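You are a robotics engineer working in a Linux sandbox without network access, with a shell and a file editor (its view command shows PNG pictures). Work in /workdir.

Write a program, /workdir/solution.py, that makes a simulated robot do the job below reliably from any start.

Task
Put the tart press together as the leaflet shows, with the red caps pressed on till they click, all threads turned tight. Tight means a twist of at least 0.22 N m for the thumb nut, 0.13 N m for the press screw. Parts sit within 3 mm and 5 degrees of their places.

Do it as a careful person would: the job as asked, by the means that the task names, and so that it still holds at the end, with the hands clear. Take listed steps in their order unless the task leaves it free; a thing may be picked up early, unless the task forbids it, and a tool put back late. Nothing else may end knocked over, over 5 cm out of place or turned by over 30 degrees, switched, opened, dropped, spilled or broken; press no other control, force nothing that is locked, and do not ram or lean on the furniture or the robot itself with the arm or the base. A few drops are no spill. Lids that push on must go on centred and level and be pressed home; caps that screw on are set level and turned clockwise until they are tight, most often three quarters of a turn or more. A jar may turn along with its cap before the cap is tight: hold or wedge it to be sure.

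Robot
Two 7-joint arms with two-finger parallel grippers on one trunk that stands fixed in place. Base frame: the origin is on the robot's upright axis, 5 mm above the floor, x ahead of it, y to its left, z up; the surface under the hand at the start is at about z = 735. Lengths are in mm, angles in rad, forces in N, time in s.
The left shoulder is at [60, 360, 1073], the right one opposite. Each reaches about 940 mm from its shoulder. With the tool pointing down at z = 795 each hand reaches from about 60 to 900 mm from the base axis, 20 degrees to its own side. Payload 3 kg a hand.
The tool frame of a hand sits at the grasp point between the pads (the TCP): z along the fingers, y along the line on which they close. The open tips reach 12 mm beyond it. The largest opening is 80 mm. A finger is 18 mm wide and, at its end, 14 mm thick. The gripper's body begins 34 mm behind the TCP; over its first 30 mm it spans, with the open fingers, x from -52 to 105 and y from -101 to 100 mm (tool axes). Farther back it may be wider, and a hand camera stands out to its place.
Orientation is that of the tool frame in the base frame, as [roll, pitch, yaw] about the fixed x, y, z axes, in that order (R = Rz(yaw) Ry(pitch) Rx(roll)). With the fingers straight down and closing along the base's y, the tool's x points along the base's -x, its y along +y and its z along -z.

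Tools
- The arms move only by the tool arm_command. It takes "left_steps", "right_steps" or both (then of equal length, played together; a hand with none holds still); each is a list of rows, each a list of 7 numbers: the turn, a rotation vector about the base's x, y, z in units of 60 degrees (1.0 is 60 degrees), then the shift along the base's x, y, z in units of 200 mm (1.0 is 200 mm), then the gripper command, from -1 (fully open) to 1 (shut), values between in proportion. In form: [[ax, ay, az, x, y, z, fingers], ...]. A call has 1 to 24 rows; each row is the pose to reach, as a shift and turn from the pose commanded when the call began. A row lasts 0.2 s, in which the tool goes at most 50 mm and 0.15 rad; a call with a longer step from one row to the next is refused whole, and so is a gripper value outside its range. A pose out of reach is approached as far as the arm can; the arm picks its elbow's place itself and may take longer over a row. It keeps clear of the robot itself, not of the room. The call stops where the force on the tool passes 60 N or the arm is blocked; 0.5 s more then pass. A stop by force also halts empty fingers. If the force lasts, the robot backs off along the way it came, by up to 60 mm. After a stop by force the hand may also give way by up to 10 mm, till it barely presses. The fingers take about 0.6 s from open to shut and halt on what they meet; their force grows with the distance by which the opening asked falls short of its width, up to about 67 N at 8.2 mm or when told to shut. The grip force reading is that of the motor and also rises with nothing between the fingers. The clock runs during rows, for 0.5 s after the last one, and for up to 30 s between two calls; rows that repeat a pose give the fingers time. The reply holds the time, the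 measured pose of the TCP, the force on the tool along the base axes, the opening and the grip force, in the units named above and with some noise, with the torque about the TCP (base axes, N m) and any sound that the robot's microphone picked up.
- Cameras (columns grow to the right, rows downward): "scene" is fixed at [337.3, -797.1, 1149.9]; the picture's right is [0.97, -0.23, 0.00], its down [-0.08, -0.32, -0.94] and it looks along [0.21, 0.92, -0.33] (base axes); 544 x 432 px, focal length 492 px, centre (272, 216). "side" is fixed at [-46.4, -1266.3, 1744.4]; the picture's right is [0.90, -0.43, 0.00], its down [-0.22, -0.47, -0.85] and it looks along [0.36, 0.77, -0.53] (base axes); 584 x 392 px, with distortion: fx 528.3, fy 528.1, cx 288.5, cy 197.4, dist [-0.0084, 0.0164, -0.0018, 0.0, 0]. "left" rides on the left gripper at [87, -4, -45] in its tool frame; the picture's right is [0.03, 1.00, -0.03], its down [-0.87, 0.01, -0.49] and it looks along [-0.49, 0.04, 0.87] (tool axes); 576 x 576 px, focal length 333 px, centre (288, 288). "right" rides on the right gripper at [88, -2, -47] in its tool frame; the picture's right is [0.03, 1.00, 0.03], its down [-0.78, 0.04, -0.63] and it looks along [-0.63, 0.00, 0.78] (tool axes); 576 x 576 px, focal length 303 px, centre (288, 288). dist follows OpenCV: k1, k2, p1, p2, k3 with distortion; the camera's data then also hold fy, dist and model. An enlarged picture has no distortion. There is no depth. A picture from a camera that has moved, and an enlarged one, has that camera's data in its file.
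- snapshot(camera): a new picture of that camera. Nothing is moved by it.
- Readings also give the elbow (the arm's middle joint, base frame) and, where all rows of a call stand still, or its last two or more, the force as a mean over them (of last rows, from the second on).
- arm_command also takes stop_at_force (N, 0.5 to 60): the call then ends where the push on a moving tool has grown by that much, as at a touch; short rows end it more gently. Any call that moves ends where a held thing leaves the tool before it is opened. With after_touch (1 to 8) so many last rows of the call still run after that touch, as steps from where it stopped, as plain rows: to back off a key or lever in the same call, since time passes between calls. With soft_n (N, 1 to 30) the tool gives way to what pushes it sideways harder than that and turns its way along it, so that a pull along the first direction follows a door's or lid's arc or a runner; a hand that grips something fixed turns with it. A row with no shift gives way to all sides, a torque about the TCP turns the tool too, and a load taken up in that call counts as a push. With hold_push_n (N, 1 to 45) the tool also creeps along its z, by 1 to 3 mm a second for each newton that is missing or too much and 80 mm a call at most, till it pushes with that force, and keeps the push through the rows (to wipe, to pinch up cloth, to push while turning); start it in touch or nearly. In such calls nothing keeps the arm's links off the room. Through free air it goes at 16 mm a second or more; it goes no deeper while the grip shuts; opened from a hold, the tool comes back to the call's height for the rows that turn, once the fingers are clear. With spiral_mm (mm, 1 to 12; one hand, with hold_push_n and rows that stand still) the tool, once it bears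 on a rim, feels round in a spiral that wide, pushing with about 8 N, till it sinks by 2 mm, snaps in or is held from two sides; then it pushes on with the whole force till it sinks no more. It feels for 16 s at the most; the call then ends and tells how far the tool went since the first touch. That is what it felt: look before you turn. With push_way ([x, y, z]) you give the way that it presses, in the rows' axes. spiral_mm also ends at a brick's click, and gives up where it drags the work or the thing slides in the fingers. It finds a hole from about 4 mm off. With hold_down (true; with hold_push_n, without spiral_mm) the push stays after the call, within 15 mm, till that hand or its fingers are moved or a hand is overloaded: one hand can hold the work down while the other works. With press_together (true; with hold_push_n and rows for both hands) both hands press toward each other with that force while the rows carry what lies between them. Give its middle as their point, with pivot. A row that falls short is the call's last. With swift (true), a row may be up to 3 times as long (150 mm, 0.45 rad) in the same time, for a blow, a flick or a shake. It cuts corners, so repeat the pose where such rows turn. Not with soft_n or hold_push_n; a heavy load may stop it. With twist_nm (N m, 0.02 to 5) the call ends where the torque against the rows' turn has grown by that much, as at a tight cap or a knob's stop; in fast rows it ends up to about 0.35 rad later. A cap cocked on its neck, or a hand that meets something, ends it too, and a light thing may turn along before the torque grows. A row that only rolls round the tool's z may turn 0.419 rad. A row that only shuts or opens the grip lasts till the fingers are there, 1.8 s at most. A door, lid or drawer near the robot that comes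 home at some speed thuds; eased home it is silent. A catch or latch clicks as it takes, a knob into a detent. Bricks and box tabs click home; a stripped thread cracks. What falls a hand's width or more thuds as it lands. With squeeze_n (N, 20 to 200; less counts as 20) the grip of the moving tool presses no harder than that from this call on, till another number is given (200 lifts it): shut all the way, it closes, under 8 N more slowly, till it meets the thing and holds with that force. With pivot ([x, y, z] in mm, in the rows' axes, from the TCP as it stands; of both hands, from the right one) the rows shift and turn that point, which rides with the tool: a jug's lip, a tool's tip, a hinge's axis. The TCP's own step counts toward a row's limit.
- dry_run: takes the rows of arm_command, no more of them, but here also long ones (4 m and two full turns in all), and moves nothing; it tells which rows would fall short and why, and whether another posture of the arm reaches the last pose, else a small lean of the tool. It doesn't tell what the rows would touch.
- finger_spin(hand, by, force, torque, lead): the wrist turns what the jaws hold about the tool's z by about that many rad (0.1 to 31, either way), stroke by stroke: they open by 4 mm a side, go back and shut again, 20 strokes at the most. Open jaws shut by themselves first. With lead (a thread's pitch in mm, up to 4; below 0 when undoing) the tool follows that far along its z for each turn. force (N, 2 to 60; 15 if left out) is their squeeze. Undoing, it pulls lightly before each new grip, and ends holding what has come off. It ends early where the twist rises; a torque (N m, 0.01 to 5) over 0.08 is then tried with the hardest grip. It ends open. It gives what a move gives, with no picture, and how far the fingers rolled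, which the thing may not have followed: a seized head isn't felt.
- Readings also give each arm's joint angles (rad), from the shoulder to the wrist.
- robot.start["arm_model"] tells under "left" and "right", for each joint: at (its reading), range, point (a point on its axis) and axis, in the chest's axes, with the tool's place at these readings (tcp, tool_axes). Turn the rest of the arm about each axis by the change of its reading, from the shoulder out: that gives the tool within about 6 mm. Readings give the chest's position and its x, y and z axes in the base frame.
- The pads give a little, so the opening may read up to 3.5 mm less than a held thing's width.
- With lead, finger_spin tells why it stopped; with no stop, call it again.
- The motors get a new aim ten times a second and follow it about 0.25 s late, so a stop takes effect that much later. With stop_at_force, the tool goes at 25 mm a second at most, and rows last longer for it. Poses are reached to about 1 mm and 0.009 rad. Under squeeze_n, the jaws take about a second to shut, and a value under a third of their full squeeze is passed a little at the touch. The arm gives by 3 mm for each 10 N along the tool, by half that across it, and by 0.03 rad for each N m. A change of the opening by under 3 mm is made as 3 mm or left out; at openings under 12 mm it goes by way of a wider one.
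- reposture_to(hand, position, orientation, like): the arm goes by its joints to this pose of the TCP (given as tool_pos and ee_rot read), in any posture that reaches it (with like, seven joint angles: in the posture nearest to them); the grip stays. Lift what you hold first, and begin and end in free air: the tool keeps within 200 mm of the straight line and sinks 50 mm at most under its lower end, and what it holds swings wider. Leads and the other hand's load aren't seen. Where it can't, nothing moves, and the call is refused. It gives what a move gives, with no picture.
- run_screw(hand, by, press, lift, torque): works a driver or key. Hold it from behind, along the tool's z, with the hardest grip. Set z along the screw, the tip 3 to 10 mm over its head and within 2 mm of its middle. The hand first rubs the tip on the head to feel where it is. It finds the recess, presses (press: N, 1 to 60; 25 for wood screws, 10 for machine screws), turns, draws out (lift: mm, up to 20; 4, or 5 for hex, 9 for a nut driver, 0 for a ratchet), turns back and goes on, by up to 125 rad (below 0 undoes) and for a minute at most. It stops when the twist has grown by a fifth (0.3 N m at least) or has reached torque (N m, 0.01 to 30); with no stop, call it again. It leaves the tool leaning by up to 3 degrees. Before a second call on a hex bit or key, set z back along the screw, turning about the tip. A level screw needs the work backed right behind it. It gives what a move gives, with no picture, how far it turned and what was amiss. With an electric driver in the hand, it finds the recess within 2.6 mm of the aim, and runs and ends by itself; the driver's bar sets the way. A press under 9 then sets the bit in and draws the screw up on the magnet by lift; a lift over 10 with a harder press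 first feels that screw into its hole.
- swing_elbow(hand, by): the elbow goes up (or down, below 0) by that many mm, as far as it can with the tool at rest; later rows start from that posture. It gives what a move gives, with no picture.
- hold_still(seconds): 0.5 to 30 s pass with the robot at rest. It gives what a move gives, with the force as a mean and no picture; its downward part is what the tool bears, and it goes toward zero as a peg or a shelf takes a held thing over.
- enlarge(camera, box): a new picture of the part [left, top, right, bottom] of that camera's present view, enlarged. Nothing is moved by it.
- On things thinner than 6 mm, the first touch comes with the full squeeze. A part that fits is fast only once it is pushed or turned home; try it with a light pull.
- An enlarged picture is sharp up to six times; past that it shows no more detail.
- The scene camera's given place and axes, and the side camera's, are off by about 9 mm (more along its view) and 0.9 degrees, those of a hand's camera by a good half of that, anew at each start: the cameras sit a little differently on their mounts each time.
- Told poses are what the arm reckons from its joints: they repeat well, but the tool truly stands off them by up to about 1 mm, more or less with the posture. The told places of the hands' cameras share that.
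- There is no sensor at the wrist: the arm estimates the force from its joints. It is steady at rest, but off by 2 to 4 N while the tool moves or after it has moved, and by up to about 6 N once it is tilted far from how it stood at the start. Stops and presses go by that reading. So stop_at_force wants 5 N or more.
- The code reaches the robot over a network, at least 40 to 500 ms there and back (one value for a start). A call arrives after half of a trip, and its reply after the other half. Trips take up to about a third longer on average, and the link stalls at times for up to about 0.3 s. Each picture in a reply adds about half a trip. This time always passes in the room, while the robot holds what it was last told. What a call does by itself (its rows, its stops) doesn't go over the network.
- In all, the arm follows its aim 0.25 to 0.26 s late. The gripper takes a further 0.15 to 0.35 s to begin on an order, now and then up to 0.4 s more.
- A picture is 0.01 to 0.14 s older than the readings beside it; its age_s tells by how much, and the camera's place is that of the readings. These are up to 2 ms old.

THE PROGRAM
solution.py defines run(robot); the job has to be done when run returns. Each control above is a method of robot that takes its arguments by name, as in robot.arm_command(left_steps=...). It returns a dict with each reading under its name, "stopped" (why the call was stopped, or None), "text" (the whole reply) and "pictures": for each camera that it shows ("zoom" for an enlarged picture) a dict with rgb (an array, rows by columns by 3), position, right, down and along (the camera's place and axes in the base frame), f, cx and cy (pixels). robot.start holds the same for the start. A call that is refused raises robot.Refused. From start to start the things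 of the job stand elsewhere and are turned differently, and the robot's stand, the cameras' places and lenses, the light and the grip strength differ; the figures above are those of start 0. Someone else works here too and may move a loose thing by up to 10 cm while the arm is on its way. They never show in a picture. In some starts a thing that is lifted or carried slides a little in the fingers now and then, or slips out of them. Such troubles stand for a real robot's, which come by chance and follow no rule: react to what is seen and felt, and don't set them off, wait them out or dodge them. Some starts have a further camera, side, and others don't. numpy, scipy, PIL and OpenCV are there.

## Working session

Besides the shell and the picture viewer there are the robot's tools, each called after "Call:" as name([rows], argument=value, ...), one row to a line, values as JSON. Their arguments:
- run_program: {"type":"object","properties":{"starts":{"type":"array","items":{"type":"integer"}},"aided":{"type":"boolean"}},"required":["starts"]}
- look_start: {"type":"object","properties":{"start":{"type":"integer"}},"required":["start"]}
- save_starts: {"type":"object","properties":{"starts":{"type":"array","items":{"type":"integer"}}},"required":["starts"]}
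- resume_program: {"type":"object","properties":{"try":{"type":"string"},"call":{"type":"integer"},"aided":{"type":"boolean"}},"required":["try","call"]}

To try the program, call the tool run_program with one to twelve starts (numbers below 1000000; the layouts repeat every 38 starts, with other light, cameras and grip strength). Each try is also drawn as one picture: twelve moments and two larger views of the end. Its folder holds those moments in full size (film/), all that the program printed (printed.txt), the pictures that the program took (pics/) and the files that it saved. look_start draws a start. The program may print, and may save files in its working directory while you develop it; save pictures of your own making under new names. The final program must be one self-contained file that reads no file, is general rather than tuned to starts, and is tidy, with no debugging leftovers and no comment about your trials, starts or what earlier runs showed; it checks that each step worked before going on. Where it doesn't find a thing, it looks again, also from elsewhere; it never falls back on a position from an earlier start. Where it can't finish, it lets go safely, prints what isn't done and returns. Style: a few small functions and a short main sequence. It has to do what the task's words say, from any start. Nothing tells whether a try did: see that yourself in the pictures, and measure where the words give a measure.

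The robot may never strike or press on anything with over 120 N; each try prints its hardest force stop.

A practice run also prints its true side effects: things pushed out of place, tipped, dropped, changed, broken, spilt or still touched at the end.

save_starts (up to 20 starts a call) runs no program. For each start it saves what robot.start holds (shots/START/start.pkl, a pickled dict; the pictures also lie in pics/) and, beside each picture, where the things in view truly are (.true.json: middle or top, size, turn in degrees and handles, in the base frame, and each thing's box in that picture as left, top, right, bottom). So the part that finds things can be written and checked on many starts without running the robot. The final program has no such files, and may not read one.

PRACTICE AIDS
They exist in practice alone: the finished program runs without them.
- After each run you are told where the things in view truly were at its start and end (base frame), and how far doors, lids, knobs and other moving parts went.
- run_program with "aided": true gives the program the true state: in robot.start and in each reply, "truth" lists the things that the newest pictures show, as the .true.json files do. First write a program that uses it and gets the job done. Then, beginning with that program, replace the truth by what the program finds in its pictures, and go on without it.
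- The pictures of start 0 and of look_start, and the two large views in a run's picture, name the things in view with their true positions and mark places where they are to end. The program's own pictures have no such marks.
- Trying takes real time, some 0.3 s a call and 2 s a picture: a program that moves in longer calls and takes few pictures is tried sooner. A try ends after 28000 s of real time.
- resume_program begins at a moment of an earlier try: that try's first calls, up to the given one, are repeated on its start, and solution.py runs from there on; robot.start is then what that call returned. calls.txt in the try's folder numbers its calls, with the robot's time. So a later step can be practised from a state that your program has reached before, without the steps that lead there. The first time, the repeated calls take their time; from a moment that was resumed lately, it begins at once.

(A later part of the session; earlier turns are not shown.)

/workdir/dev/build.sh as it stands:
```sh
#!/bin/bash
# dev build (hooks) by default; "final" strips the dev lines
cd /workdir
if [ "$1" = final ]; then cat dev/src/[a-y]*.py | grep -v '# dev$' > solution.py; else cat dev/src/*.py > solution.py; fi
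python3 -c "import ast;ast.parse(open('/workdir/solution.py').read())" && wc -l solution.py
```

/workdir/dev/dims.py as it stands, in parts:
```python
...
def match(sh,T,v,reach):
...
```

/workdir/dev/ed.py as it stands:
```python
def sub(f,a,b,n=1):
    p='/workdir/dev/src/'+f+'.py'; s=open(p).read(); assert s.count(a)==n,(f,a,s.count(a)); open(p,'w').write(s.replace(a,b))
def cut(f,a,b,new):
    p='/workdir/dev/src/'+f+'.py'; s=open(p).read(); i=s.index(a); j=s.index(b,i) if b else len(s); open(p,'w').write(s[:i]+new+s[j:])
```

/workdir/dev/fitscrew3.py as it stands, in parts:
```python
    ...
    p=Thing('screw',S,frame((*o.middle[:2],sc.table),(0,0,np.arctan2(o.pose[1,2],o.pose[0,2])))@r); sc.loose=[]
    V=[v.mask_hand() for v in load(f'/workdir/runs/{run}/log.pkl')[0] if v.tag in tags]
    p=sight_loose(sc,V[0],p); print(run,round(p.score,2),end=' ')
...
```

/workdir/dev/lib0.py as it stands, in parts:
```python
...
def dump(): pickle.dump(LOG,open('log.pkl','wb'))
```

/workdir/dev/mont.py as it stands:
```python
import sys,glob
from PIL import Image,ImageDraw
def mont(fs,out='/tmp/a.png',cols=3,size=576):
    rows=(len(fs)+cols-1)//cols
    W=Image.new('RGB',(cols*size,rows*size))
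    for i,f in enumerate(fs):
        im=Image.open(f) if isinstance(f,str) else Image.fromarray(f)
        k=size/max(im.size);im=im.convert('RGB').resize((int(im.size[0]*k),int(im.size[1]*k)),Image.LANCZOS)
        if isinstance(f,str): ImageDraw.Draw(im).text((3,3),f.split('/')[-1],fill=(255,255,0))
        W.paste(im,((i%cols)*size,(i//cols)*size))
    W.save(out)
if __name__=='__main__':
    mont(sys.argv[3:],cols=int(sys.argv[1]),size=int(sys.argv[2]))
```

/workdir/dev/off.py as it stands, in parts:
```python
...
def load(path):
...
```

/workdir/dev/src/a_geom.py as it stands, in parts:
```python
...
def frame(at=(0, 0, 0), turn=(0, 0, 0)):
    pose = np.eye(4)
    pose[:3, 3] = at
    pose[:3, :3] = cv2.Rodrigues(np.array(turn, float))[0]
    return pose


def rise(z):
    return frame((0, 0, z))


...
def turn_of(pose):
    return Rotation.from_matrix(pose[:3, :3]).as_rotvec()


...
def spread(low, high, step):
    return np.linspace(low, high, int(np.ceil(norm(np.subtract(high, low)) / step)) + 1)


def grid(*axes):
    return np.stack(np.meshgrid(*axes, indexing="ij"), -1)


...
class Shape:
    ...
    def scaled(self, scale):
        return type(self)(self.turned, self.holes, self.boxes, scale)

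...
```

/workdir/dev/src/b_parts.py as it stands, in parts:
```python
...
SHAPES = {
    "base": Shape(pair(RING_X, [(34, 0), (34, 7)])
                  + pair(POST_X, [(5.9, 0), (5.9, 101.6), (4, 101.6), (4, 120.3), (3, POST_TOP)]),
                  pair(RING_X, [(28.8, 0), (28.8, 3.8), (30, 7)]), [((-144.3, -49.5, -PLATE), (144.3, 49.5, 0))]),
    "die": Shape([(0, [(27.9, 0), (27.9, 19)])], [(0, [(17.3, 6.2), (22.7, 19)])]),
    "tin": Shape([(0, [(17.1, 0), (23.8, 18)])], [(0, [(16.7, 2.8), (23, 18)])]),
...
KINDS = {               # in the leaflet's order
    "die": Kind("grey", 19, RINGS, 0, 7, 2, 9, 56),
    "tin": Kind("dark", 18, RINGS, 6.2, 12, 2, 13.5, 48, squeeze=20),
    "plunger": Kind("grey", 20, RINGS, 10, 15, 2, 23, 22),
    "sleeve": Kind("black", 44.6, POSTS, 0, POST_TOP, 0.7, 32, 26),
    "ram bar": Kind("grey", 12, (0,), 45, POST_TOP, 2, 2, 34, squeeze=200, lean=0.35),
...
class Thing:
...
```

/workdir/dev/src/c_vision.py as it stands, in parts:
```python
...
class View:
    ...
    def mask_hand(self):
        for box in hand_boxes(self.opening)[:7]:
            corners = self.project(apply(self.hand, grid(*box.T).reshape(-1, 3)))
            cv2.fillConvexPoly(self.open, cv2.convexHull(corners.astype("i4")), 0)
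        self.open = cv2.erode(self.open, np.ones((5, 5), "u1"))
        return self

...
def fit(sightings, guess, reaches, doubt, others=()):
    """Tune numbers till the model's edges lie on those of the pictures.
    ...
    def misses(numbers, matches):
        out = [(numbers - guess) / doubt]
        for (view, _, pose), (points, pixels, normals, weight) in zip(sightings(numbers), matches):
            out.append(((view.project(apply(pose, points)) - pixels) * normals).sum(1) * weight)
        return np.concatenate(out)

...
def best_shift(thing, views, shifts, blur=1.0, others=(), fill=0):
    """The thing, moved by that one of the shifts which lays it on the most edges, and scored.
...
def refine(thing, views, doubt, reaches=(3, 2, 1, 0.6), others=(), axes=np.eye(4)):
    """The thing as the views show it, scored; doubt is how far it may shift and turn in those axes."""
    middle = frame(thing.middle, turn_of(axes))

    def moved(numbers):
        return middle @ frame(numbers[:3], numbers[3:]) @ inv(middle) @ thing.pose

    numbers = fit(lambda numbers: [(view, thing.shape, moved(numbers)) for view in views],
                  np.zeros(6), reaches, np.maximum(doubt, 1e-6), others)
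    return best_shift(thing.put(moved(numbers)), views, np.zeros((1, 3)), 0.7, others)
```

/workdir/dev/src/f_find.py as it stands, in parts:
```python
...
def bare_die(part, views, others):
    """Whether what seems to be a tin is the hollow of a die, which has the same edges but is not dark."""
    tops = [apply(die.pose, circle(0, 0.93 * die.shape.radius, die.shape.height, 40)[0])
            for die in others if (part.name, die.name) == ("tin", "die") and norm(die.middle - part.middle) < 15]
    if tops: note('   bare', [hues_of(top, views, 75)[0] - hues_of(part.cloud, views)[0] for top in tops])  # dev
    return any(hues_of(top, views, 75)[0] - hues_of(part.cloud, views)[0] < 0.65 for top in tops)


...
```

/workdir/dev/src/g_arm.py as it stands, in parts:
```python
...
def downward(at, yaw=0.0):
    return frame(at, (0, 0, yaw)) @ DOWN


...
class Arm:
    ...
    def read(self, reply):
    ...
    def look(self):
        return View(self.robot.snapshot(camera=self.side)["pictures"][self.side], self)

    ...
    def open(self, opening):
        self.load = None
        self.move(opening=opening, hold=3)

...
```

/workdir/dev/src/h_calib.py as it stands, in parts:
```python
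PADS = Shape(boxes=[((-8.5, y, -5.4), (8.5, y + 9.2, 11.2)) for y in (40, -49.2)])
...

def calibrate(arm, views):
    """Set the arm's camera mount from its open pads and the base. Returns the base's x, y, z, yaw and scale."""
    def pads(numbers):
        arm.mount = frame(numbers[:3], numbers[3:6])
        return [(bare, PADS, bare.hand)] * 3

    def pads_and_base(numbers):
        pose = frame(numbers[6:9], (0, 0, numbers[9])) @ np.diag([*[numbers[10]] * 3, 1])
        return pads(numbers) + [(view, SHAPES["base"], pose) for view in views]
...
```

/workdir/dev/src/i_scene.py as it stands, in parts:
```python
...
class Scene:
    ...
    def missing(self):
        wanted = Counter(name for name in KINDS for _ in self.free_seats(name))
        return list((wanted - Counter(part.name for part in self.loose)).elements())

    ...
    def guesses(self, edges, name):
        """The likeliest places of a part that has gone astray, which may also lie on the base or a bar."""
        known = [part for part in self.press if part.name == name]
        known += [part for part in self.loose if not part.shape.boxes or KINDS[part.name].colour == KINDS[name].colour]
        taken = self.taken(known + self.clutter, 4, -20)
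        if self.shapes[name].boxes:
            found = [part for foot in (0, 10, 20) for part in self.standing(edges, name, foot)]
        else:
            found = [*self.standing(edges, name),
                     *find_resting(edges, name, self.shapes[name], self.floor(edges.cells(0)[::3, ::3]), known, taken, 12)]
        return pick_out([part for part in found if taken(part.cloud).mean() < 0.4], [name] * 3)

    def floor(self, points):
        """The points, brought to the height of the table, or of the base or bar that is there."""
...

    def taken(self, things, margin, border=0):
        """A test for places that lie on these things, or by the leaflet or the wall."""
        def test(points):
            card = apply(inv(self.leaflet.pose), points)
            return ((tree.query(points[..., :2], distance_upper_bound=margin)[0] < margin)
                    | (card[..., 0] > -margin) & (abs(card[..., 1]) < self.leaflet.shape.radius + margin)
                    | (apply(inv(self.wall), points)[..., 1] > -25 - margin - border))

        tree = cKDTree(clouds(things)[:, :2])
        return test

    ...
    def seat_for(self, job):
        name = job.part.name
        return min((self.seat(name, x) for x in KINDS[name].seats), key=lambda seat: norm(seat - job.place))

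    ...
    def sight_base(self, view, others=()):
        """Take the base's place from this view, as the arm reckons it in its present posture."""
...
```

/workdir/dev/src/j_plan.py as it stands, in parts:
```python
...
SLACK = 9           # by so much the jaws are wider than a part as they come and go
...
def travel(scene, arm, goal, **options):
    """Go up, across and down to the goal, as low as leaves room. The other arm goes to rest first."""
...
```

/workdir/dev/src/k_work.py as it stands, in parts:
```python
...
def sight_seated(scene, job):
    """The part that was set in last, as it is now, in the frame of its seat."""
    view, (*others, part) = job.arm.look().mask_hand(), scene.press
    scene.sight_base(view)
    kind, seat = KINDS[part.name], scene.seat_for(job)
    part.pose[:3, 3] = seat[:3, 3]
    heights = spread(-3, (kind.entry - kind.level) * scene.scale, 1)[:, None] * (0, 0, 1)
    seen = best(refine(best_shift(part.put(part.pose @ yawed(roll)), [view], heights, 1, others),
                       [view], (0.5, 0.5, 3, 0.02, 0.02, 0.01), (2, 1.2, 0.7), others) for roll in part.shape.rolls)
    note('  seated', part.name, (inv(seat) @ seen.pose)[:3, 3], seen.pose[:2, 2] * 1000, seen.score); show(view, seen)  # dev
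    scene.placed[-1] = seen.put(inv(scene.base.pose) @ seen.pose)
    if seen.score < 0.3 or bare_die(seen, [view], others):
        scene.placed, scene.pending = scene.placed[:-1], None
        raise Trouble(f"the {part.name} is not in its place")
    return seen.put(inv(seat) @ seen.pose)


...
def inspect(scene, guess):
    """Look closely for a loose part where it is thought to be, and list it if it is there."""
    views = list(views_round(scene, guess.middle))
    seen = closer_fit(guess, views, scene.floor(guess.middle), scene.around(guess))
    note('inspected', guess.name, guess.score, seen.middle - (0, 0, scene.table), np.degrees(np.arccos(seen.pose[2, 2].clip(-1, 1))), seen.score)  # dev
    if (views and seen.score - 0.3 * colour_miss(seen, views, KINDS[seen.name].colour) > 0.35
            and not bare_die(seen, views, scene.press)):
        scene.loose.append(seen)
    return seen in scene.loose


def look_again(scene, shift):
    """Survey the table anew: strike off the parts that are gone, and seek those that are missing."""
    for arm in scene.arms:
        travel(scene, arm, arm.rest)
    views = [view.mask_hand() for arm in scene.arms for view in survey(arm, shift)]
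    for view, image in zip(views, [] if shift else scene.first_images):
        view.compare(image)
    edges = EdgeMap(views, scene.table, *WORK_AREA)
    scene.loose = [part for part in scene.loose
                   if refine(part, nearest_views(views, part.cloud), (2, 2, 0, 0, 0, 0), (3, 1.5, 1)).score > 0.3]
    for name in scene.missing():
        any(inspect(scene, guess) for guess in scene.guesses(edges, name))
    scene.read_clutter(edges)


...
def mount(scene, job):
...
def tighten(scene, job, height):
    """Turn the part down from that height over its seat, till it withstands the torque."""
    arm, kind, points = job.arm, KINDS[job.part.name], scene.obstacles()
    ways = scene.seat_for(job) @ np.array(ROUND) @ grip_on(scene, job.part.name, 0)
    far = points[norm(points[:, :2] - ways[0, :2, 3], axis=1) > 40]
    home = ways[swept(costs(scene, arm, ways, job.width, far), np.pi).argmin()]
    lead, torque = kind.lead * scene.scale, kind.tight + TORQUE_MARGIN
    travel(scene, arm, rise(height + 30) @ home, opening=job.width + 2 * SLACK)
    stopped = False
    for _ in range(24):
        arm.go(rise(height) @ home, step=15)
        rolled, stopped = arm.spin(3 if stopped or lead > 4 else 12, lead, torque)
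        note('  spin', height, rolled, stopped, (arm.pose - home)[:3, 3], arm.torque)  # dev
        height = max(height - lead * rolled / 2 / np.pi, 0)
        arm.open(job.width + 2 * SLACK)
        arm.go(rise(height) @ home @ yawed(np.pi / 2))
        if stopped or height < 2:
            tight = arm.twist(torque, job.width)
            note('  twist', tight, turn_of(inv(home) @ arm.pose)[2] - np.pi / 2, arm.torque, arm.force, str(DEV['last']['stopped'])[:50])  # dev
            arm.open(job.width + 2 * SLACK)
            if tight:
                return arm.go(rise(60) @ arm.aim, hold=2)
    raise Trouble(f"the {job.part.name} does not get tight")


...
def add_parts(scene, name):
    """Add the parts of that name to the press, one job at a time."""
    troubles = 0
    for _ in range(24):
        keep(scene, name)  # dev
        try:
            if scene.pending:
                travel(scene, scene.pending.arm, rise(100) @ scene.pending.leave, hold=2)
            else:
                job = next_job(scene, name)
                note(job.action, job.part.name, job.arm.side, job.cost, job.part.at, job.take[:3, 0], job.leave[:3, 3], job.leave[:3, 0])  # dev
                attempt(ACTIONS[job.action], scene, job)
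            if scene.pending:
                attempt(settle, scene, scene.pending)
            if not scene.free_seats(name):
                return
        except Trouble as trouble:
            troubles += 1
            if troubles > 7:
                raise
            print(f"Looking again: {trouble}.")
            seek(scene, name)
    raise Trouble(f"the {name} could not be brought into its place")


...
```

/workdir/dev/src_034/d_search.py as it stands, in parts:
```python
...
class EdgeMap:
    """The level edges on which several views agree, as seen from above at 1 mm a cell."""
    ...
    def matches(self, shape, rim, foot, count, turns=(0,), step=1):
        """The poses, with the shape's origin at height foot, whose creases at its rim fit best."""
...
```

View /tmp/a.png

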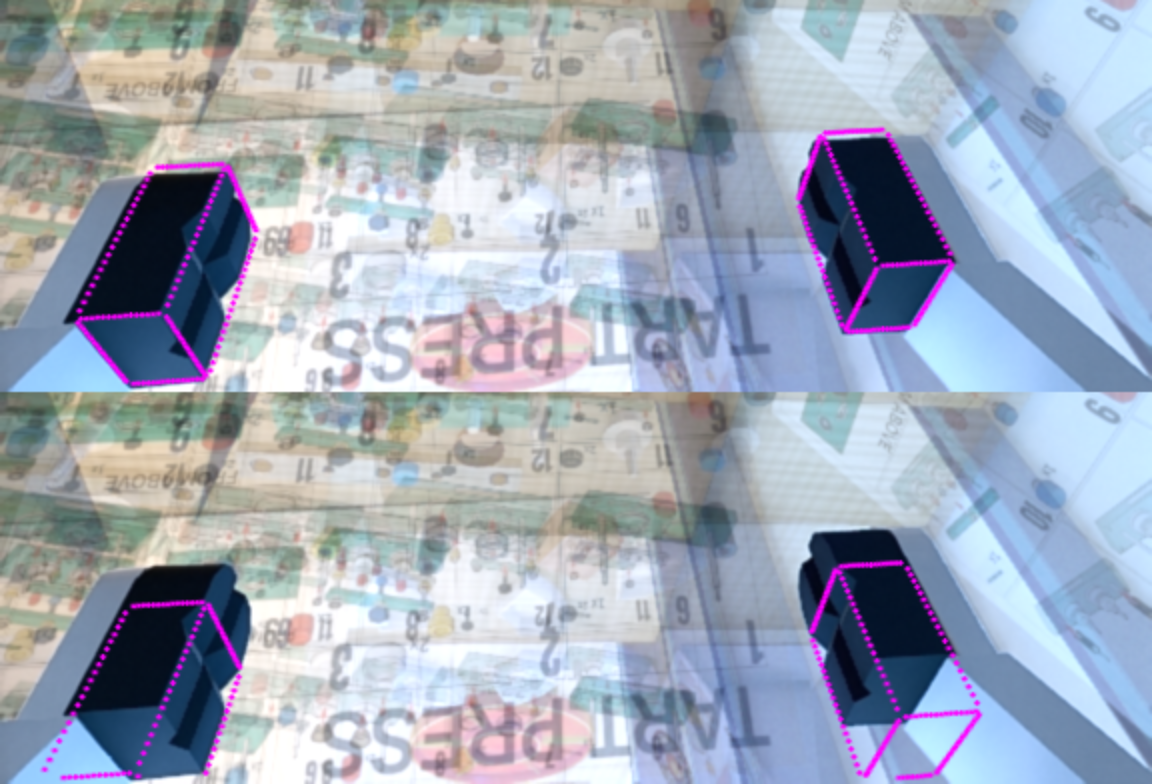

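```bash
cd /workdir && export OMP_NUM_THREADS=1 && python3 - <<'E'
exec(open('dev/ed.py').read())
s=open('dev/src/h_calib.py').read()
i=s.index('def calibrate')
s=s[:i]+'''def find_base(views):
    edges = EdgeMap(views, 740, (380, -350), (850, 450))
    return max((match for scale in (0.94, 0.99) for foot in range(0, 37, 6) for match in
                edges.matches(SHAPES["base"].scaled(scale), 7 * scale, foot, 1, np.arange(0, np.pi, 0.06), 3)),
               key=lambda match: match[1])[0]


def calibrate(arm, views):
    """Set the arm's camera mount from its open pads and the base. Returns the base's x, y, z, yaw and scale."""
    def base(numbers):
        arm.mount = frame(numbers[:3], numbers[3:6])
        pose = frame(numbers[6:9], (0, 0, numbers[9])) @ np.diag([*[numbers[10]] * 3, 1])
        return [(view, SHAPES["base"], pose) for view in views]

    def base_and_pads(numbers):
        return base(numbers) + [(bare, PADS, bare.hand)] * 3

    bare, camera = copy(views[0]), views[0].told[:3, :3]
    bare.image = np.mean([view.image for view in views], 0)
    shifts = grid(spread(-13, 13, 1), spread(-13, 13, 1), spread(-24, 24, 1.5)).reshape(-1, 3)
    pads = refine(best_shift(Thing("pads", PADS, bare.hand), [bare], shifts @ camera.T), [bare], (3, 3, 3, 0, 0, 0), (1.5, 1, 0.6))
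    arm.mount = frame((bare.hand[:3, 3] - pads.at) @ camera)
    pose = find_base([view.mask_hand() for view in views])
    numbers = [*arm.mount[:3, 3], 0, 0, 0, *pose[:3, 3], turn_of(pose)[2], 0.965]
    doubt = [0.005] * 3 + [10] * 3 + [0.1]
    numbers = fit(base, numbers, (10, 8, 6, 4, 3), [0] * 3 + doubt + [0.02])
    numbers = fit(base_and_pads, numbers, (2, 2, 1.5, 1, 0.7), [3] * 3 + doubt + [0.02])
    note('cal', arm.side, numbers[:3], numbers[3:6] * 1000, numbers[6:9], numbers[9:] * 1000)  # dev
    over = [downward(numbers[6:9] + (0, 0, 190), -yaw * arm.sign) for yaw in (0, 1.57, 3.14)]
    views = [view.mask_hand() for view in look_from(arm, over)]
    numbers = fit(base_and_pads, numbers, (2, 1.5, 1, 0.7, 0.5), [3] * 3 + doubt + [0])
    note('cal', arm.side, numbers[:3], numbers[3:6] * 1000, numbers[6:9], numbers[9:] * 1000)  # dev
    base(numbers)
    return numbers[6:]


'''
open('dev/src/h_calib.py','w').write(s)
sub('c_vision','out = [(numbers - guess) / doubt]','out = [(numbers - guess) / np.maximum(doubt, 1e-6)]')
sub('c_vision','np.zeros(6), reaches, np.maximum(doubt, 1e-6), others)','np.zeros(6), reaches, doubt, others)')
E
cat > dev/t12.py <<'E'
# calibration on logged runs
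exec(open('/workdir/dev/off.py').read())
OUT=[]
def note(*a): OUT.append(a)
for run in sys.argv[1:]:
    L=pickle.load(open(f'{run}/log.pkl','rb'))[:20]; pickle.dump(L,open(f'/tmp/l{id(L)}.pkl','wb')); V,arms,_=load(f'/tmp/l{id(L)}.pkl'); OUT.clear()
    for k in (0,10):
        arm=V[k].arm; arm.mount=np.eye(4)
        look_from=lambda arm,poses: V[k+7:k+10]
        calibrate(arm,V[k:k+7])
    st=run.split('start')[-1]; import json
    T=json.load(open(glob.glob(f'shots/{int(st)}/pics/*scene.true.json')[0])); T=T['things'] if isinstance(T,dict) else T
    d=[t for t in T if t['name']=='ram bar'][0]; s=max(d['size'])/250; z=d['centre'][2]+14*s
    print(run[5:],'dz',np.array([o[4][2]-z for o in OUT]),'ds',np.array([o[5][1]-1000*s for o in OUT[::2]]),OUT[1][2],OUT[3][2],flush=True)
E
(python3 dev/t12.py runs/035_start* runs/034_start* > /tmp/o1 2>&1 & python3 dev/t12.py runs/032_start* runs/029_start2 runs/031_start13 runs/018_start0 > /tmp/o2 2>&1; wait); cat /tmp/o1 /tmp/o2; rm /tmp/l*.pkl
```

```text
035_start23 dz [-0.34 -0.63 -0.64 -0.71] ds [-3.03 -1.15] [ 6.31 -5.02 -0.18] [ 3.33 -0.66 -2.27]
035_start4 dz [-0.55 -0.91  0.18  0.65] ds [-2.27 -3.22] [ 0.02 -4.5  -4.26] [-6.45  3.2  -8.21]
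035_start7 dz [-0.96 -1.01 -0.89 -0.26] ds [-2.8  -2.18] [ 2.23 -2.57  1.08] [-0.16 -3.24 -6.54]
035_start8 dz [-1.59 -0.47 -0.95 -0.05] ds [-2.02 -1.94] [-0.8  -0.47  5.18] [-3.04  1.87  3.73]
035_start9 dz [-0.45 -0.69 -0.66 -0.72] ds [-0.41  0.57] [ 3.73 -3.61  3.91] [-1.78 -3.26  5.89]
034_start10 dz [-0.26 -0.2  -0.49 -0.18] ds [-3.03 -2.95] [ 1.97 -1.2   0.91] [ 2.97  0.28 -5.76]
034_start7 dz [-1.42 -1.44 -1.53 -0.79] ds [-2.45 -2.05] [ 2.31 -2.76  1.24] [-0.07 -3.55 -6.24]
034_start8 dz [-0.5   0.34 -1.17 -0.7 ] ds [-2.42 -1.9 ] [-0.84 -0.52  4.49] [-2.95  1.72  4.3 ]
034_start9 dz [-0.23 -0.42 -0.68 -0.39] ds [-0.85  0.23] [ 3.64 -3.47  3.75] [-1.42 -3.03  5.84]
032_start1 dz [ 0.33  0.33 -0.4   0.32] ds [-2.58 -2.77] [-0.77  1.89  9.63] [ 2.96  0.55 -3.69]
032_start3 dz [-0.83 -0.78 -1.26 -0.96] ds [-1.52 -3.54] [4.05 2.16 0.78] [ 2.01  3.09 -3.29]
032_start4 dz [-0.18 -0.63 -1.48 -0.99] ds [-2.7 -2.1] [-0.13 -4.31 -4.25] [-6.47  2.32 -7.16]
032_start5 dz [-1.92 -2.23 -0.68 -0.9 ] ds [-3.15 -4.95] [ 2.35  1.34 -2.79] [-1.35 -2.69 -2.53]
032_start6 dz [-1.31 -1.17 -0.55 -0.46] ds [-0.63 -0.03] [ 0.24  5.13 -4.89] [-4.66  1.43  1.47]
029_start2 dz [-0.12 -0.87 -0.37  1.48] ds [-0.95 -1.26] [ 2.91 -1.63 -0.03] [ 5.42 -3.53 -2.83]
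031_start13 dz [-1.33 -1.38 -0.2   0.06] ds [-2.21 -3.47] [2.59 0.23 9.7 ] [-5.47  2.74  5.46]
Traceback (most recent call last):
  File "/workdir/dev/t12.py", line 10, in <module>
    calibrate(arm,V[k:k+7])
    ~~~~~~~~~^^^^^^^^^^^^^^
  File "/workdir/dev/src/h_calib.py", line 39, in calibrate
    pose = find_base([view.mask_hand() for view in views])
  File "/workdir/dev/src/h_calib.py", line 19, in find_base
    return max((match for scale in (0.94, 0.99) for foot in range(0, 37, 6) for match in
           ~~~^^^^^^^^^^^^^^^^^^^^^^^^^^^^^^^^^^^^^^^^^^^^^^^^^^^^^^^^^^^^^^^^^^^^^^^^^^
ValueError: max() iterable argument is empty
```

```bash
cd /workdir && for r in runs/032_start* runs/035_start*; do echo -n "$r: "; grep -E "down (die|tin|plunger|ram bar|bridge|pad)|set down" $r/notes.txt | sed -E 's/.*down (.{3}).*\] \[[^ ]+ [^ ]+ ([^ ]+)\] \[.*/\1 \2/; s/.*set down \[[^ ]+ [^ ]+ ([^ ]+)\]/SET \1/' | head -16| tr '\n' ' '; echo; done; grep -vE "travel|  base|  gripped" runs/035_start23/notes.txt | awk '/keep bush/{f=1} f' | cut -c1-150 | head -60
```

```text
runs/032_start1: die 0.69 die 0.73 tin 0.31 tin 0.19 plu 0.06 plu -0.03 ram 0.45 SET -0.11 pad 0.42 bri 12.60 bri 7.40 bri 13.10 bri -0.50 SET -0.31 SET 0.01 
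runs/032_start3: die 0.23 SET -0.33 die 5.20 die 5.20 die -1.31 tin 0.48 tin -0.02 plu 0.01 plu -0.66 ram 0.60 SET -0.00 SET -0.02 SET -0.14 pad 0.51 bri -0.13 SET 0.53 
runs/032_start4: SET 0.49 die 0.75 SET 0.52 
runs/032_start5: die 0.03 SET 0.44 die -0.24 tin 1.39 tin 0.65 plu 0.09 plu -0.22 SET 1.38 ram 0.90 SET 0.17 SET 0.51 pad 6.29 pad 6.29 pad -1.65 bri 0.66 
runs/032_start6: die 0.45 SET 0.29 die 0.83 tin 0.43 tin 0.44 plu -0.08 plu -0.42 ram 0.28 
runs/035_start23: die 0.83 die 3.02 tin 0.10 tin -0.69 plu -0.99 SET 0.06 plu -0.26 ram 0.67 SET -0.61 SET -0.51 
runs/035_start4: die 0.34 SET -0.35 die 0.22 tin 0.23 SET -0.36 tin 0.18 plu -0.87 plu -1.17 ram 2.20 SET -0.08 SET -1.92 pad 0.83 bri 0.11 SET 0.11 
runs/035_start7: die 0.49 die 0.27 tin 0.23 tin 0.60 plu -0.74 plu -0.44 ram 0.64 SET 0.51 SET 4.23 SET -0.40 pad 0.30 bri -0.15 SET 0.29 SET -0.89 
runs/035_start8: die 0.12 die 3.17 tin 3.51 tin 3.61 tin 3.66 tin 3.56 tin 3.56 tin 3.86 tin 3.46 tin -3.61 SET 4.05 SET 2.70 SET -3.38 SET -3.94 SET 1.12 SET 3.44 
runs/035_start9: die 0.52 SET 0.90 die 0.47 tin 1.60 tin 1.06 plu -0.73 plu -0.62 ram 1.04 pad 0.59 bri 0.13 SET 0.82 
439 == keep bush sim 923.90 real 918.59
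439 mount bush right 4.46 [531.51 -239.98 745.25] [-0.94 -0.34 0.00] [561.24 -118.02 851.21] [-1.00 -0.00 0.00]
443   loose bush [-0.61 -0.15 -0.05] 0.79
446   held bush [-0.35 0.05 -0.19] [-0.01 7.79 0.00] 0.79 0.82 
452   held bush [-0.24 -0.12 -0.16] [-0.08 -2.49 0.00] 0.83 0.82 
455   down bush [0.00 0.00] [0.40 0.28 0.35] [0.10 -0.10 -0.10]
458   seated bush [-0.00 -0.02 4.35] [-2.27 1.13] 0.77
466   pressed bush 35 [0.30 0.61 0.93] [0.50 -1.00 2.60]
468   seated bush [0.14 -0.09 2.74] [-4.55 2.43] 0.90
468   TROUBLE the bush is not home
536 inspected bridge 1.34 [773.10 61.77 7.21] 0.00 0.86
555 inspected screw 1.58 [740.15 -229.05 21.26] 72.73 0.49
555 loose 8 ((blo 642 -337 0.50) (scr 706 -190 0.49) (bri 773 61 0.86) (bus 642 402 1.20) (nut 466 -203 1.29) (cap 387 -133 1.29) (cap 415 -87 1.32) (
555 == keep bush sim 1143.10 real 1112.59
559   seated bush [0.08 -0.07 1.41] [-4.57 3.66] 0.74
567   pressed bush 35 [0.84 -0.47 1.05] [2.40 -0.60 3.70]
569   pressed bush 45 [1.14 -0.77 1.25] [1.80 -1.10 4.60]
571   pressed bush 52 [1.14 -0.27 1.25] [2.40 -1.70 6.60]
574   seated bush [0.24 -0.10 0.78] [-4.85 5.18] 0.91
574 == keep bush sim 1196.50 real 1158.66
574 mount bush left 4.57 [642.70 402.36 745.25] [-1.00 -0.00 -0.00] [560.95 83.32 851.58] [-1.00 -0.00 0.00]
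581   loose bush [0.12 0.82 -0.06] 0.81
584   held bush [0.04 -0.06 0.23] [-0.06 8.37 0.00] 0.76 0.80 
586    * arm_command {'stopped in row 3 (left hand)': 'the held thing left the tool; the commanded pose is now the measured one'}
586    move left [-0.18 -0.28 -0.36] [-0.41 -4.00 -0.59] [-1.30 1.30 -0.80]
586   TROUBLE the bush slipped out of the fingers
603 inspected bush 1.20 [642.45 417.54 28.93] 39.79 0.10
670 inspected bush 2.13 [772.37 63.20 7.46] 6.43 0.82
670 loose 8 ((blo 642 -337 0.50) (bus 771 64 0.82) (scr 706 -190 0.49) (bri 773 61 0.86) (nut 466 -203 1.29) (cap 387 -133 1.29) (cap 415 -87 1.32) (n
670 == keep bush sim 1366.80 real 1284.71
670 push bridge left 9.80 [773.10 61.77 745.55] [-0.97 -0.15 -0.20] [729.50 55.24 760.10] [-0.97 -0.15 -0.20]
674   loose bridge [0.52 0.06 -0.47] 0.89
678   slid [-4.80 -1.44 0.10] [1.40 1.00 2.50]
696 inspected bridge 0.00 [700.31 49.77 7.05] 0.00 0.87
696 == keep bush sim 1441.00 real 1355.75
696 mount bush left 4.63 [771.53 64.34 740.08] [-0.99 -0.09 0.06] [560.95 83.32 851.58] [-1.00 -0.00 0.00]
700   loose bush [-2.12 -5.60 0.01] 0.03
700   TROUBLE the bush is not where it was
717 inspected bush 0.82 [787.71 48.28 23.73] 80.17 0.08
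784 inspected bush 2.35 [700.23 49.94 8.65] 2.55 0.79
784 loose 8 ((blo 641 -337 0.49) (bus 700 49 0.79) (bri 700 49 0.87) (scr 706 -190 0.49) (nut 466 -203 1.29) (cap 387 -133 1.29) (cap 415 -87 1.32) (n
784 == keep bush sim 1605.60 real 1470.55
784 move bridge left 8.59 [700.31 49.77 745.38] [-0.15 0.99 0.08] [620.55 200.00 759.62] [-1.00 0.00 0.08]
788   loose bridge [0.07 -0.09 -0.11] 0.90
791   held bridge [-0.16 0.00 0.05] [-0.14 1.51 0.51] 0.84 0.84 
795    * reposture_to {'stopped (left hand)': 'the held thing left the tool; the commanded pose is now the measured one'}
795    move left [-0.40 -0.60 -1.89] [1.62 0.46 -0.41] [-0.10 -0.70 -1.20]
795   TROUBLE the bridge slipped out of the fingers
863 inspected bush 2.38 [617.64 198.98 7.14] 1.59 0.72
879 inspected bridge 1.29 [617.76 199.24 7.06] 0.00 0.87
879 loose 8 ((blo 642 -337 0.51) (bri 617 199 0.87) (bus 617 198 0.72) (scr 706 -190 0.49) (nut 466 -203 1.29) (cap 387 -133 1.29) (cap 415 -87 1.32) 
879 == keep bush sim 1808.00 real 1666.61
879 drag bridge left 6.08 [617.76 199.24 745.40] [-1.00 -0.01 0.00] [675.83 259.52 759.32] [-1.00 -0.01 0.00]
883   loose bridge [0.64 0.34 -0.25] 0.89
886   held bridge [-0.80 -0.18 0.38] [-0.12 0.37 -0.02] 0.81 0.81 
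888   slid [0.67 0.78 -0.92] [-2.60 -2.40 0.60]
906 inspected bridge 0.00 [647.54 259.59 7.11] 0.00 0.86
906 == keep bush sim 1883.50 real 1749.29
906 mount bush left 4.29 [617.35 198.77 739.68] [-0.50 0.87 -0.00] [560.95 83.32 851.58] [-0.71 0.71 -0.00]
910   loose bush [-1.34 0.91 0.01] 0.04
```

```bash
cd /workdir && grep -vE "travel|  gripped" runs/035_start23/notes.txt | awk '$1>=910' | cut -c1-150 | head -50; grep -E "^[0-9]+ (move|drag|push|inspected)|slid|TROUBLE" runs/035_start23/notes.txt | awk '$1<440' | cut -c1-140; grep "  base" runs/035_start23/notes.txt | awk '$1>440 && $1<580'
```

```text
910   loose bush [-1.34 0.91 0.01] 0.04
910   TROUBLE the bush is not where it was
927 inspected bush 0.72 [614.63 196.93 11.15] 84.38 0.08
994 inspected bush 1.99 [646.59 438.97 7.22] 180.00 0.65
994 loose 8 ((blo 641 -337 0.50) (bus 646 438 0.65) (bri 647 259 0.86) (scr 706 -190 0.49) (nut 466 -203 1.29) (cap 387 -133 1.29) (cap 415 -87 1.32) 
994 == keep bush sim 2052.50 real 1862.82
994 move bush left 16.91 [646.59 438.97 765.18] [-0.34 -0.94 -0.08] [380.39 -0.39 759.62] [0.70 -0.70 -0.08]
998   loose bush [-0.06 0.16 -0.04] 0.66
1001   held bush [-0.37 0.00 0.27] [0.02 13.65 -0.00] 0.61 0.65 
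1005    * reposture_to {'heard': 'thud', 'stopped (left hand)': 'the held thing left the tool; the commanded pose is now the measured one'}
1005    move left [-50.74 -400.01 3.04] [175.60 -2.57 2221.55] [-0.80 0.20 0.40]
1005   TROUBLE the bush slipped out of the fingers
1073 inspected bush 2.15 [632.86 353.36 7.31] 180.00 0.67
1073 loose 8 ((blo 641 -337 0.52) (bus 632 353 0.67) (bri 647 259 0.86) (scr 706 -190 0.49) (nut 466 -203 1.29) (cap 387 -133 1.29) (cap 415 -87 1.32)
1073 == keep bush sim 2210.70 real 1982.82
1073 move bush left 11.79 [632.86 353.36 765.27] [-0.71 0.59 -0.38] [374.72 -5.28 766.93] [0.41 0.41 0.81]
1075   posture [0.08 -0.09 -0.12 2.20 0.37 0.76 -0.97] ([[-0.07 -0.09  0.03  2.2   0.38  0.77 -0.99]] [0.00])
1077   loose bush [0.82 -0.53 -0.04] 0.66
1080   held bush [0.11 -0.05 0.16] [0.06 4.01 -0.03] 0.62 0.62 
1086   held bush [0.05 0.01 -0.38] [-0.05 -0.84 0.02] 0.69 0.69 
1089   set down [0.52 -0.35 -0.61]
1103 inspected bush 0.00 [372.15 -8.15 12.81] 68.11 0.68
1103 == keep bush sim 2277.60 real 2031.70
1103 move bush left 7.83 [363.67 -16.35 753.32] [0.66 0.64 -0.39] [412.05 40.00 765.76] [0.71 -0.00 0.71]
1107   loose bush [-0.13 -0.66 -0.00] 0.79
1110   held bush [-0.02 -0.16 0.26] [-0.05 4.79 -0.05] 0.80 0.80 
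1116   held bush [0.36 0.07 0.56] [-0.05 6.09 -0.05] 0.83 0.83 
1119   set down [0.39 -0.70 -0.51]
1133 inspected bush 0.00 [420.50 38.74 12.97] 0.00 0.81
1133 == keep bush sim 2349.20 real 2087.87
1133 mount bush left 4.35 [420.50 38.74 745.51] [-1.00 -0.00 0.00] [560.95 83.32 851.58] [-0.71 -0.71 0.00]
1137   loose bush [0.40 -0.10 -0.07] 0.82
1140   held bush [-0.19 0.16 0.36] [0.02 7.14 0.00] 0.76 0.81 
1146   held bush [-0.01 -0.19 0.00] [-0.06 3.02 0.00] 0.75 0.76 
1146   base [0.37 0.67 -0.19] -0.93 0.74
1150   down bush [0.00 0.00] [0.41 0.89 0.54] [0.80 2.00 1.00]
1153   base [-0.05 0.08 -0.03] -0.97 0.68
1153   seated bush [0.03 -0.09 2.49] [-1.05 -1.57] 0.77
1157   base [-0.07 -0.19 0.26] 0.15 0.82
1161   pressed bush 35 [0.91 0.22 0.64] [0.70 -0.20 3.80]
1163   base [0.22 0.12 -0.01] 0.16 0.80
1163   seated bush [0.03 -0.14 3.82] [0.34 -1.87] 0.80
1163   TROUBLE the bush is not home
1212 loose 7 ((blo 641 -337 0.49) (bri 647 259 0.86) (scr 706 -190 0.49) (nut 466 -203 1.29) (cap 387 -133 1.29) (cap 415 -87 1.32) (nut 780 344 1.34)
1212 == keep bush sim 2471.90 real 2169.69
1219   base [-0.19 0.17 -0.41] -0.80 0.72
1219   seated bush [-0.04 -0.08 -0.29] [0.68 -1.78] 0.71
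1223   base [0.11 -0.38 0.23] 0.86 0.80
1227   pressed bush 35 [1.00 0.20 0.82] [1.40 1.30 4.50]
1229   base [0.09 0.13 -0.00] 0.23 0.80
174   TROUBLE the plunger slipped out of the fingers
191 inspected plunger 1.12 [696.56 195.50 15.48] 120.26 0.14
258 inspected plunger 1.55 [699.58 179.79 22.61] 70.20 0.56
258 move plunger left 8.20 [699.66 202.12 759.82] [0.00 0.78 0.63] [420.00 46.66 785.29] [0.00 0.85 -0.52]
288 inspected plunger 0.00 [419.68 38.87 23.69] 0.00 0.69
350 push ram bar left 21.36 [654.95 -15.26 745.25] [0.97 0.24 0.00] [671.74 -11.08 759.17] [0.97 0.24 0.00]
361   slid [-5.24 -2.12 0.33] [3.40 -1.00 2.20]
382 inspected ram bar 0.00 [631.29 -18.14 6.16] 0.00 0.81
382 push ram bar left 15.62 [631.29 -18.14 745.66] [0.98 0.04 -0.20] [632.93 -24.14 760.20] [0.98 0.04 -0.20]
394   slid [-0.03 -4.06 -0.00] [-0.70 2.00 0.40]
415 inspected ram bar 0.00 [636.62 -167.41 6.19] 0.00 0.82
452   base [-0.10 -0.40 0.26] -0.62 0.68
458   base [-0.00 0.31 0.16] -0.43 0.69
462   base [0.27 -0.10 0.10] 0.82 0.79
468   base [-0.19 -0.14 -0.11] 0.14 0.80
559   base [-0.04 0.34 -0.16] 0.25 0.68
563   base [0.05 -0.22 0.05] -0.02 0.80
574   base [-0.01 0.06 0.07] -0.43 0.78
```

```bash
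cd /workdir && for r in runs/032_start* runs/035_start*; do echo -n "${r:5}: "; grep -E "(pressed|seated) (bush|pad|cap)" $r/notes.txt | sed -E 's/.*pressed (.).* ([0-9]+) \[[^ ]+ [^ ]+ ([^ ]+)\] \[.*/P\2=\3/; s/.*seated (.)[a-z]* \[[^ ]+ [^ ]+ ([^ ]+)\] \[.*/\1\2/' | tr '\n' ' '; echo; done; ls runs/035_start23/pics | grep png | sed -n 60,85p | tr '\n' ' '
```

```text
032_start1: b4.57 P35=1.01 P45=1.01 P52=1.01 b1.27 b7.92 P35=0.64 b-0.09 c2.74 P35=0.07 c0.72 c1.11 P35=0.03 c0.71 p0.28 P35=0.19 p0.55 
032_start3: b6.18 P35=3.37 P45=1.77 P52=1.57 b-1.30 b8.97 P35=5.07 P45=0.57 b0.27 c0.80 P35=1.11 c0.68 c1.37 P35=0.52 c0.77 p0.09 P35=1.27 P45=0.77 p0.55 
032_start4: 
032_start5: b2.75 P35=2.02 P45=1.92 P52=1.82 b-0.02 b8.26 P35=2.01 P45=1.81 P52=1.91 b0.98 c0.68 P35=2.07 P45=1.07 c0.51 c0.62 P35=1.86 P45=0.86 c0.09 p-0.46 P35=1.21 P45=0.91 p1.02 
032_start6: b7.32 P35=5.54 P45=1.64 P52=1.14 b-0.23 b0.19 P35=1.33 P45=1.13 P52=1.33 b0.41 c0.50 P35=0.40 c0.39 c0.23 P35=0.71 c2.82 c-0.13 P35=0.73 c2.95 c-0.10 P35=0.45 c2.92 c1.04 P35=0.64 c3.07 c0.04 P35=0.72 c2.52 c1.31 P35=0.79 c2.63 
035_start23: b4.35 P35=0.93 b2.74 b1.41 P35=1.05 P45=1.25 P52=1.25 b0.78 b2.49 P35=0.64 b3.82 b-0.29 P35=0.82 b3.74 
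035_start4: b4.14 P35=0.66 b1.47 b7.47 P35=1.20 P45=1.00 P52=1.00 b-2.08 c0.83 P35=0.63 c0.71 c1.34 P35=-0.58 c0.66 p0.54 P35=0.84 p0.12 
035_start7: b6.82 P35=1.02 P45=1.22 P52=1.12 b0.33 b8.45 P35=1.18 P45=0.88 b0.26 c0.70 P35=0.89 c0.81 c1.26 P35=0.65 c0.22 p0.61 P35=1.00 P45=0.90 p0.85 
035_start8: 
035_start9: b4.88 P35=2.65 P45=2.45 P52=2.45 b0.84 b5.88 P35=1.08 P45=0.98 b-0.29 c-0.80 P35=1.25 c-0.35 c0.85 P35=1.43 c0.92 p-0.35 P35=1.48 P45=1.68 P52=1.58 p-0.34 
1113_right.png 1116_right.png 1119_right.png 111_left.png 1126_left.png 1130_left.png 1134_left.png 1138_left.png 1142_left.png 1145_left.png 1151_left.png 1160_left.png 1165_left.png 1169_left.png 1173_left.png 1176_left.png 1182_left.png 118_left.png 1191_left.png 1195_left.png 1199_left.png 1203_left.png 1206_left.png 1212_left.png 1219_left.png 1224_left.png 
```

```bash
cd /workdir && python3 - <<'E'
exec(open('dev/ed.py').read())
sub('k_work','''    view, (*others, part) = job.arm.look().mask_hand(), scene.press
    scene.sight_base(view)
    kind, seat = KINDS[part.name], scene.seat_for(job)
''','''    kind = KINDS[job.part.name]
    travel(scene, job.arm, rise(60 + kind.proud) @ job.leave, opening=job.width + SLACK, hold=2)
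    view, (*others, part) = job.arm.look().mask_hand(), scene.press
    scene.sight_base(view)
    seat = scene.seat_for(job)
''')
sub('k_work','''            if scene.pending:
                travel(scene, scene.pending.arm, rise(100) @ scene.pending.leave, hold=2)
            else:
''','''            if not scene.pending:
''')
sub('k_work','for _ in range(24):\n        keep','for _ in range(40):\n        keep')
sub('k_work','troubles > 7','troubles > 12')
sub('k_work','''            and not bare_die(seen, views, scene.press)):''','''            and not scene.sunk(seen) and not bare_die(seen, views, scene.press)):''')
sub('k_work','for name in scene.missing():\n        any','for name in sorted(scene.missing(), key=lambda name: not SHAPES[name].boxes):\n        any')
sub('i_scene','''    def taken(self''','''    def sunk(self, part):
        """Whether the part would be inside the table, the base or a bar, and so cannot be there."""
        return np.mean((self.floor(part.cloud) - part.cloud)[:, 2] > 3) > 0.2

    def taken(self''')
sub('i_scene','[name] * 3','[name] * 4')
E
ls runs/035_start23/pics | grep png | awk -F_ '$1>340 && $1<420' | tr '\n' ' '; cd runs/035_start23/pics; python3 /workdir/dev/mont.py 3 400 $(ls | grep png | awk -F_ '$1>350 && $1<420' | sed -n '1p;2p;3p;6p;7p;8p')
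```

```text
342_left.png 348_left.png 356_right.png 359_right.png 365_right.png 373_right.png 377_right.png 380_right.png 386_right.png 394_right.png 402_left.png 415_right.png 419_right.png 
```

View /tmp/a.png

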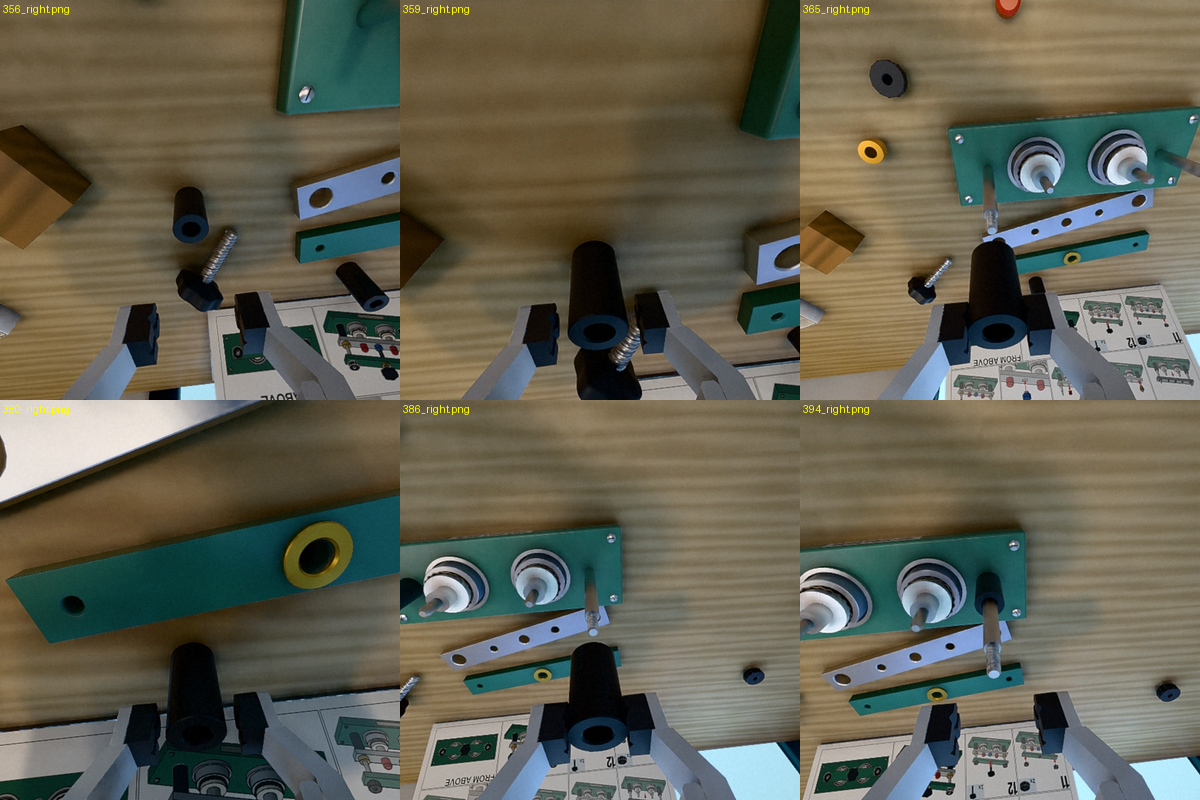

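```bash
cd /workdir && cat > dev/lp.py <<'E'
# dev/lp.py RUN FROM TO [cols size step]: montage of logged pictures by note call numbers
import sys,pickle,cv2,numpy as np
run,a,b=sys.argv[1],int(sys.argv[2]),int(sys.argv[3]); cols,size,step=(list(map(int,sys.argv[4:]))+[4,300,1][len(sys.argv)-4:])
ims=[]
for l in [l for l in pickle.load(open(f'/workdir/runs/{run}/log.pkl','rb')) if a<=l['tag']<=b][::step]:
    im=cv2.resize(cv2.imdecode(l['rgb'],1)[...,::-1],(size,size),interpolation=cv2.INTER_AREA); cv2.putText(im,f"{l['tag']} {l['side']}",(3,14),0,0.5,(0,255,255)); ims.append(im)
ims+=[ims[0]*0]*(-len(ims)%cols)
cv2.imwrite('/tmp/a.png',np.vstack([np.hstack(ims[i:i+cols]) for i in range(0,len(ims),cols)]))
E
python3 dev/lp.py 035_start23 350 420 4 300
```

```text
(no output)
```

View /tmp/a.png

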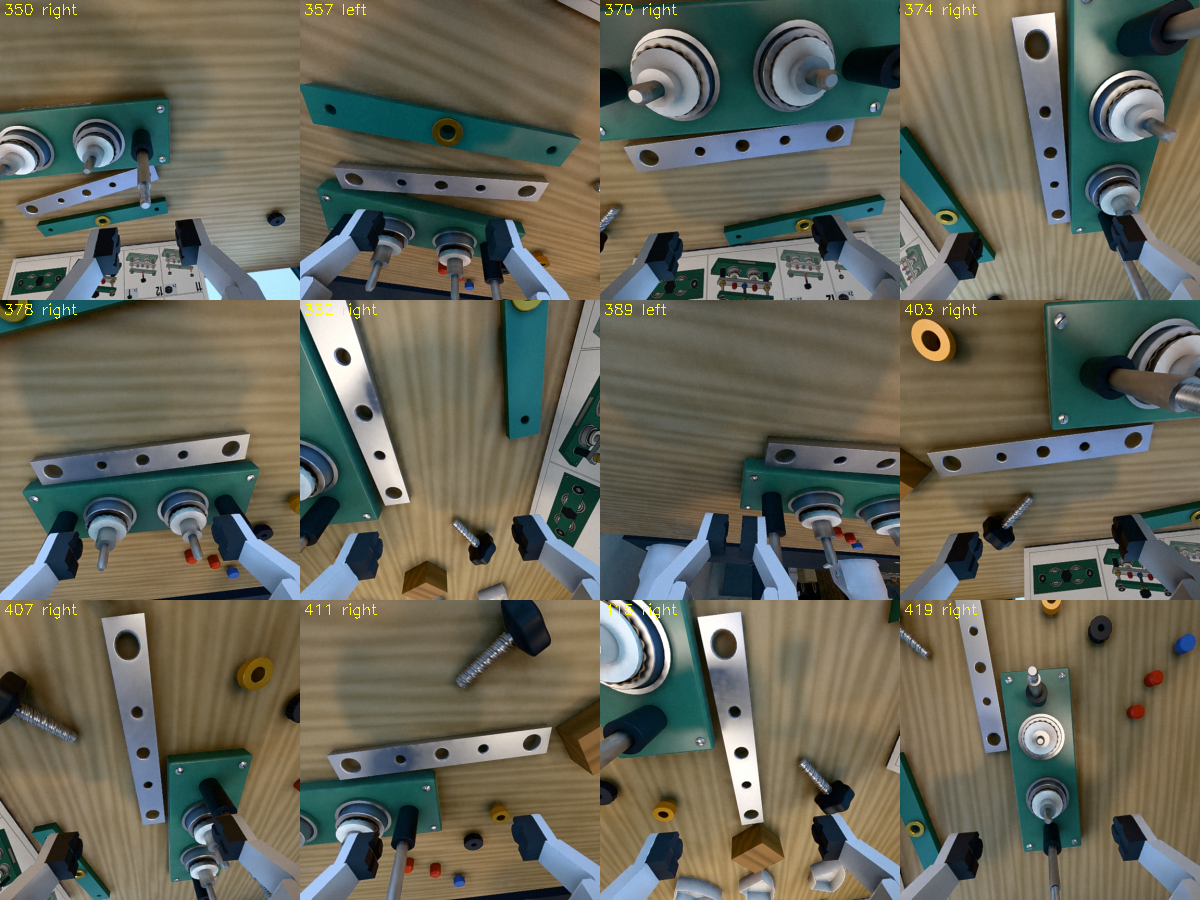

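```bash
cd /workdir && dev/build.sh && cp -r dev/src dev/src_036
```

```text
1714 solution.py
```

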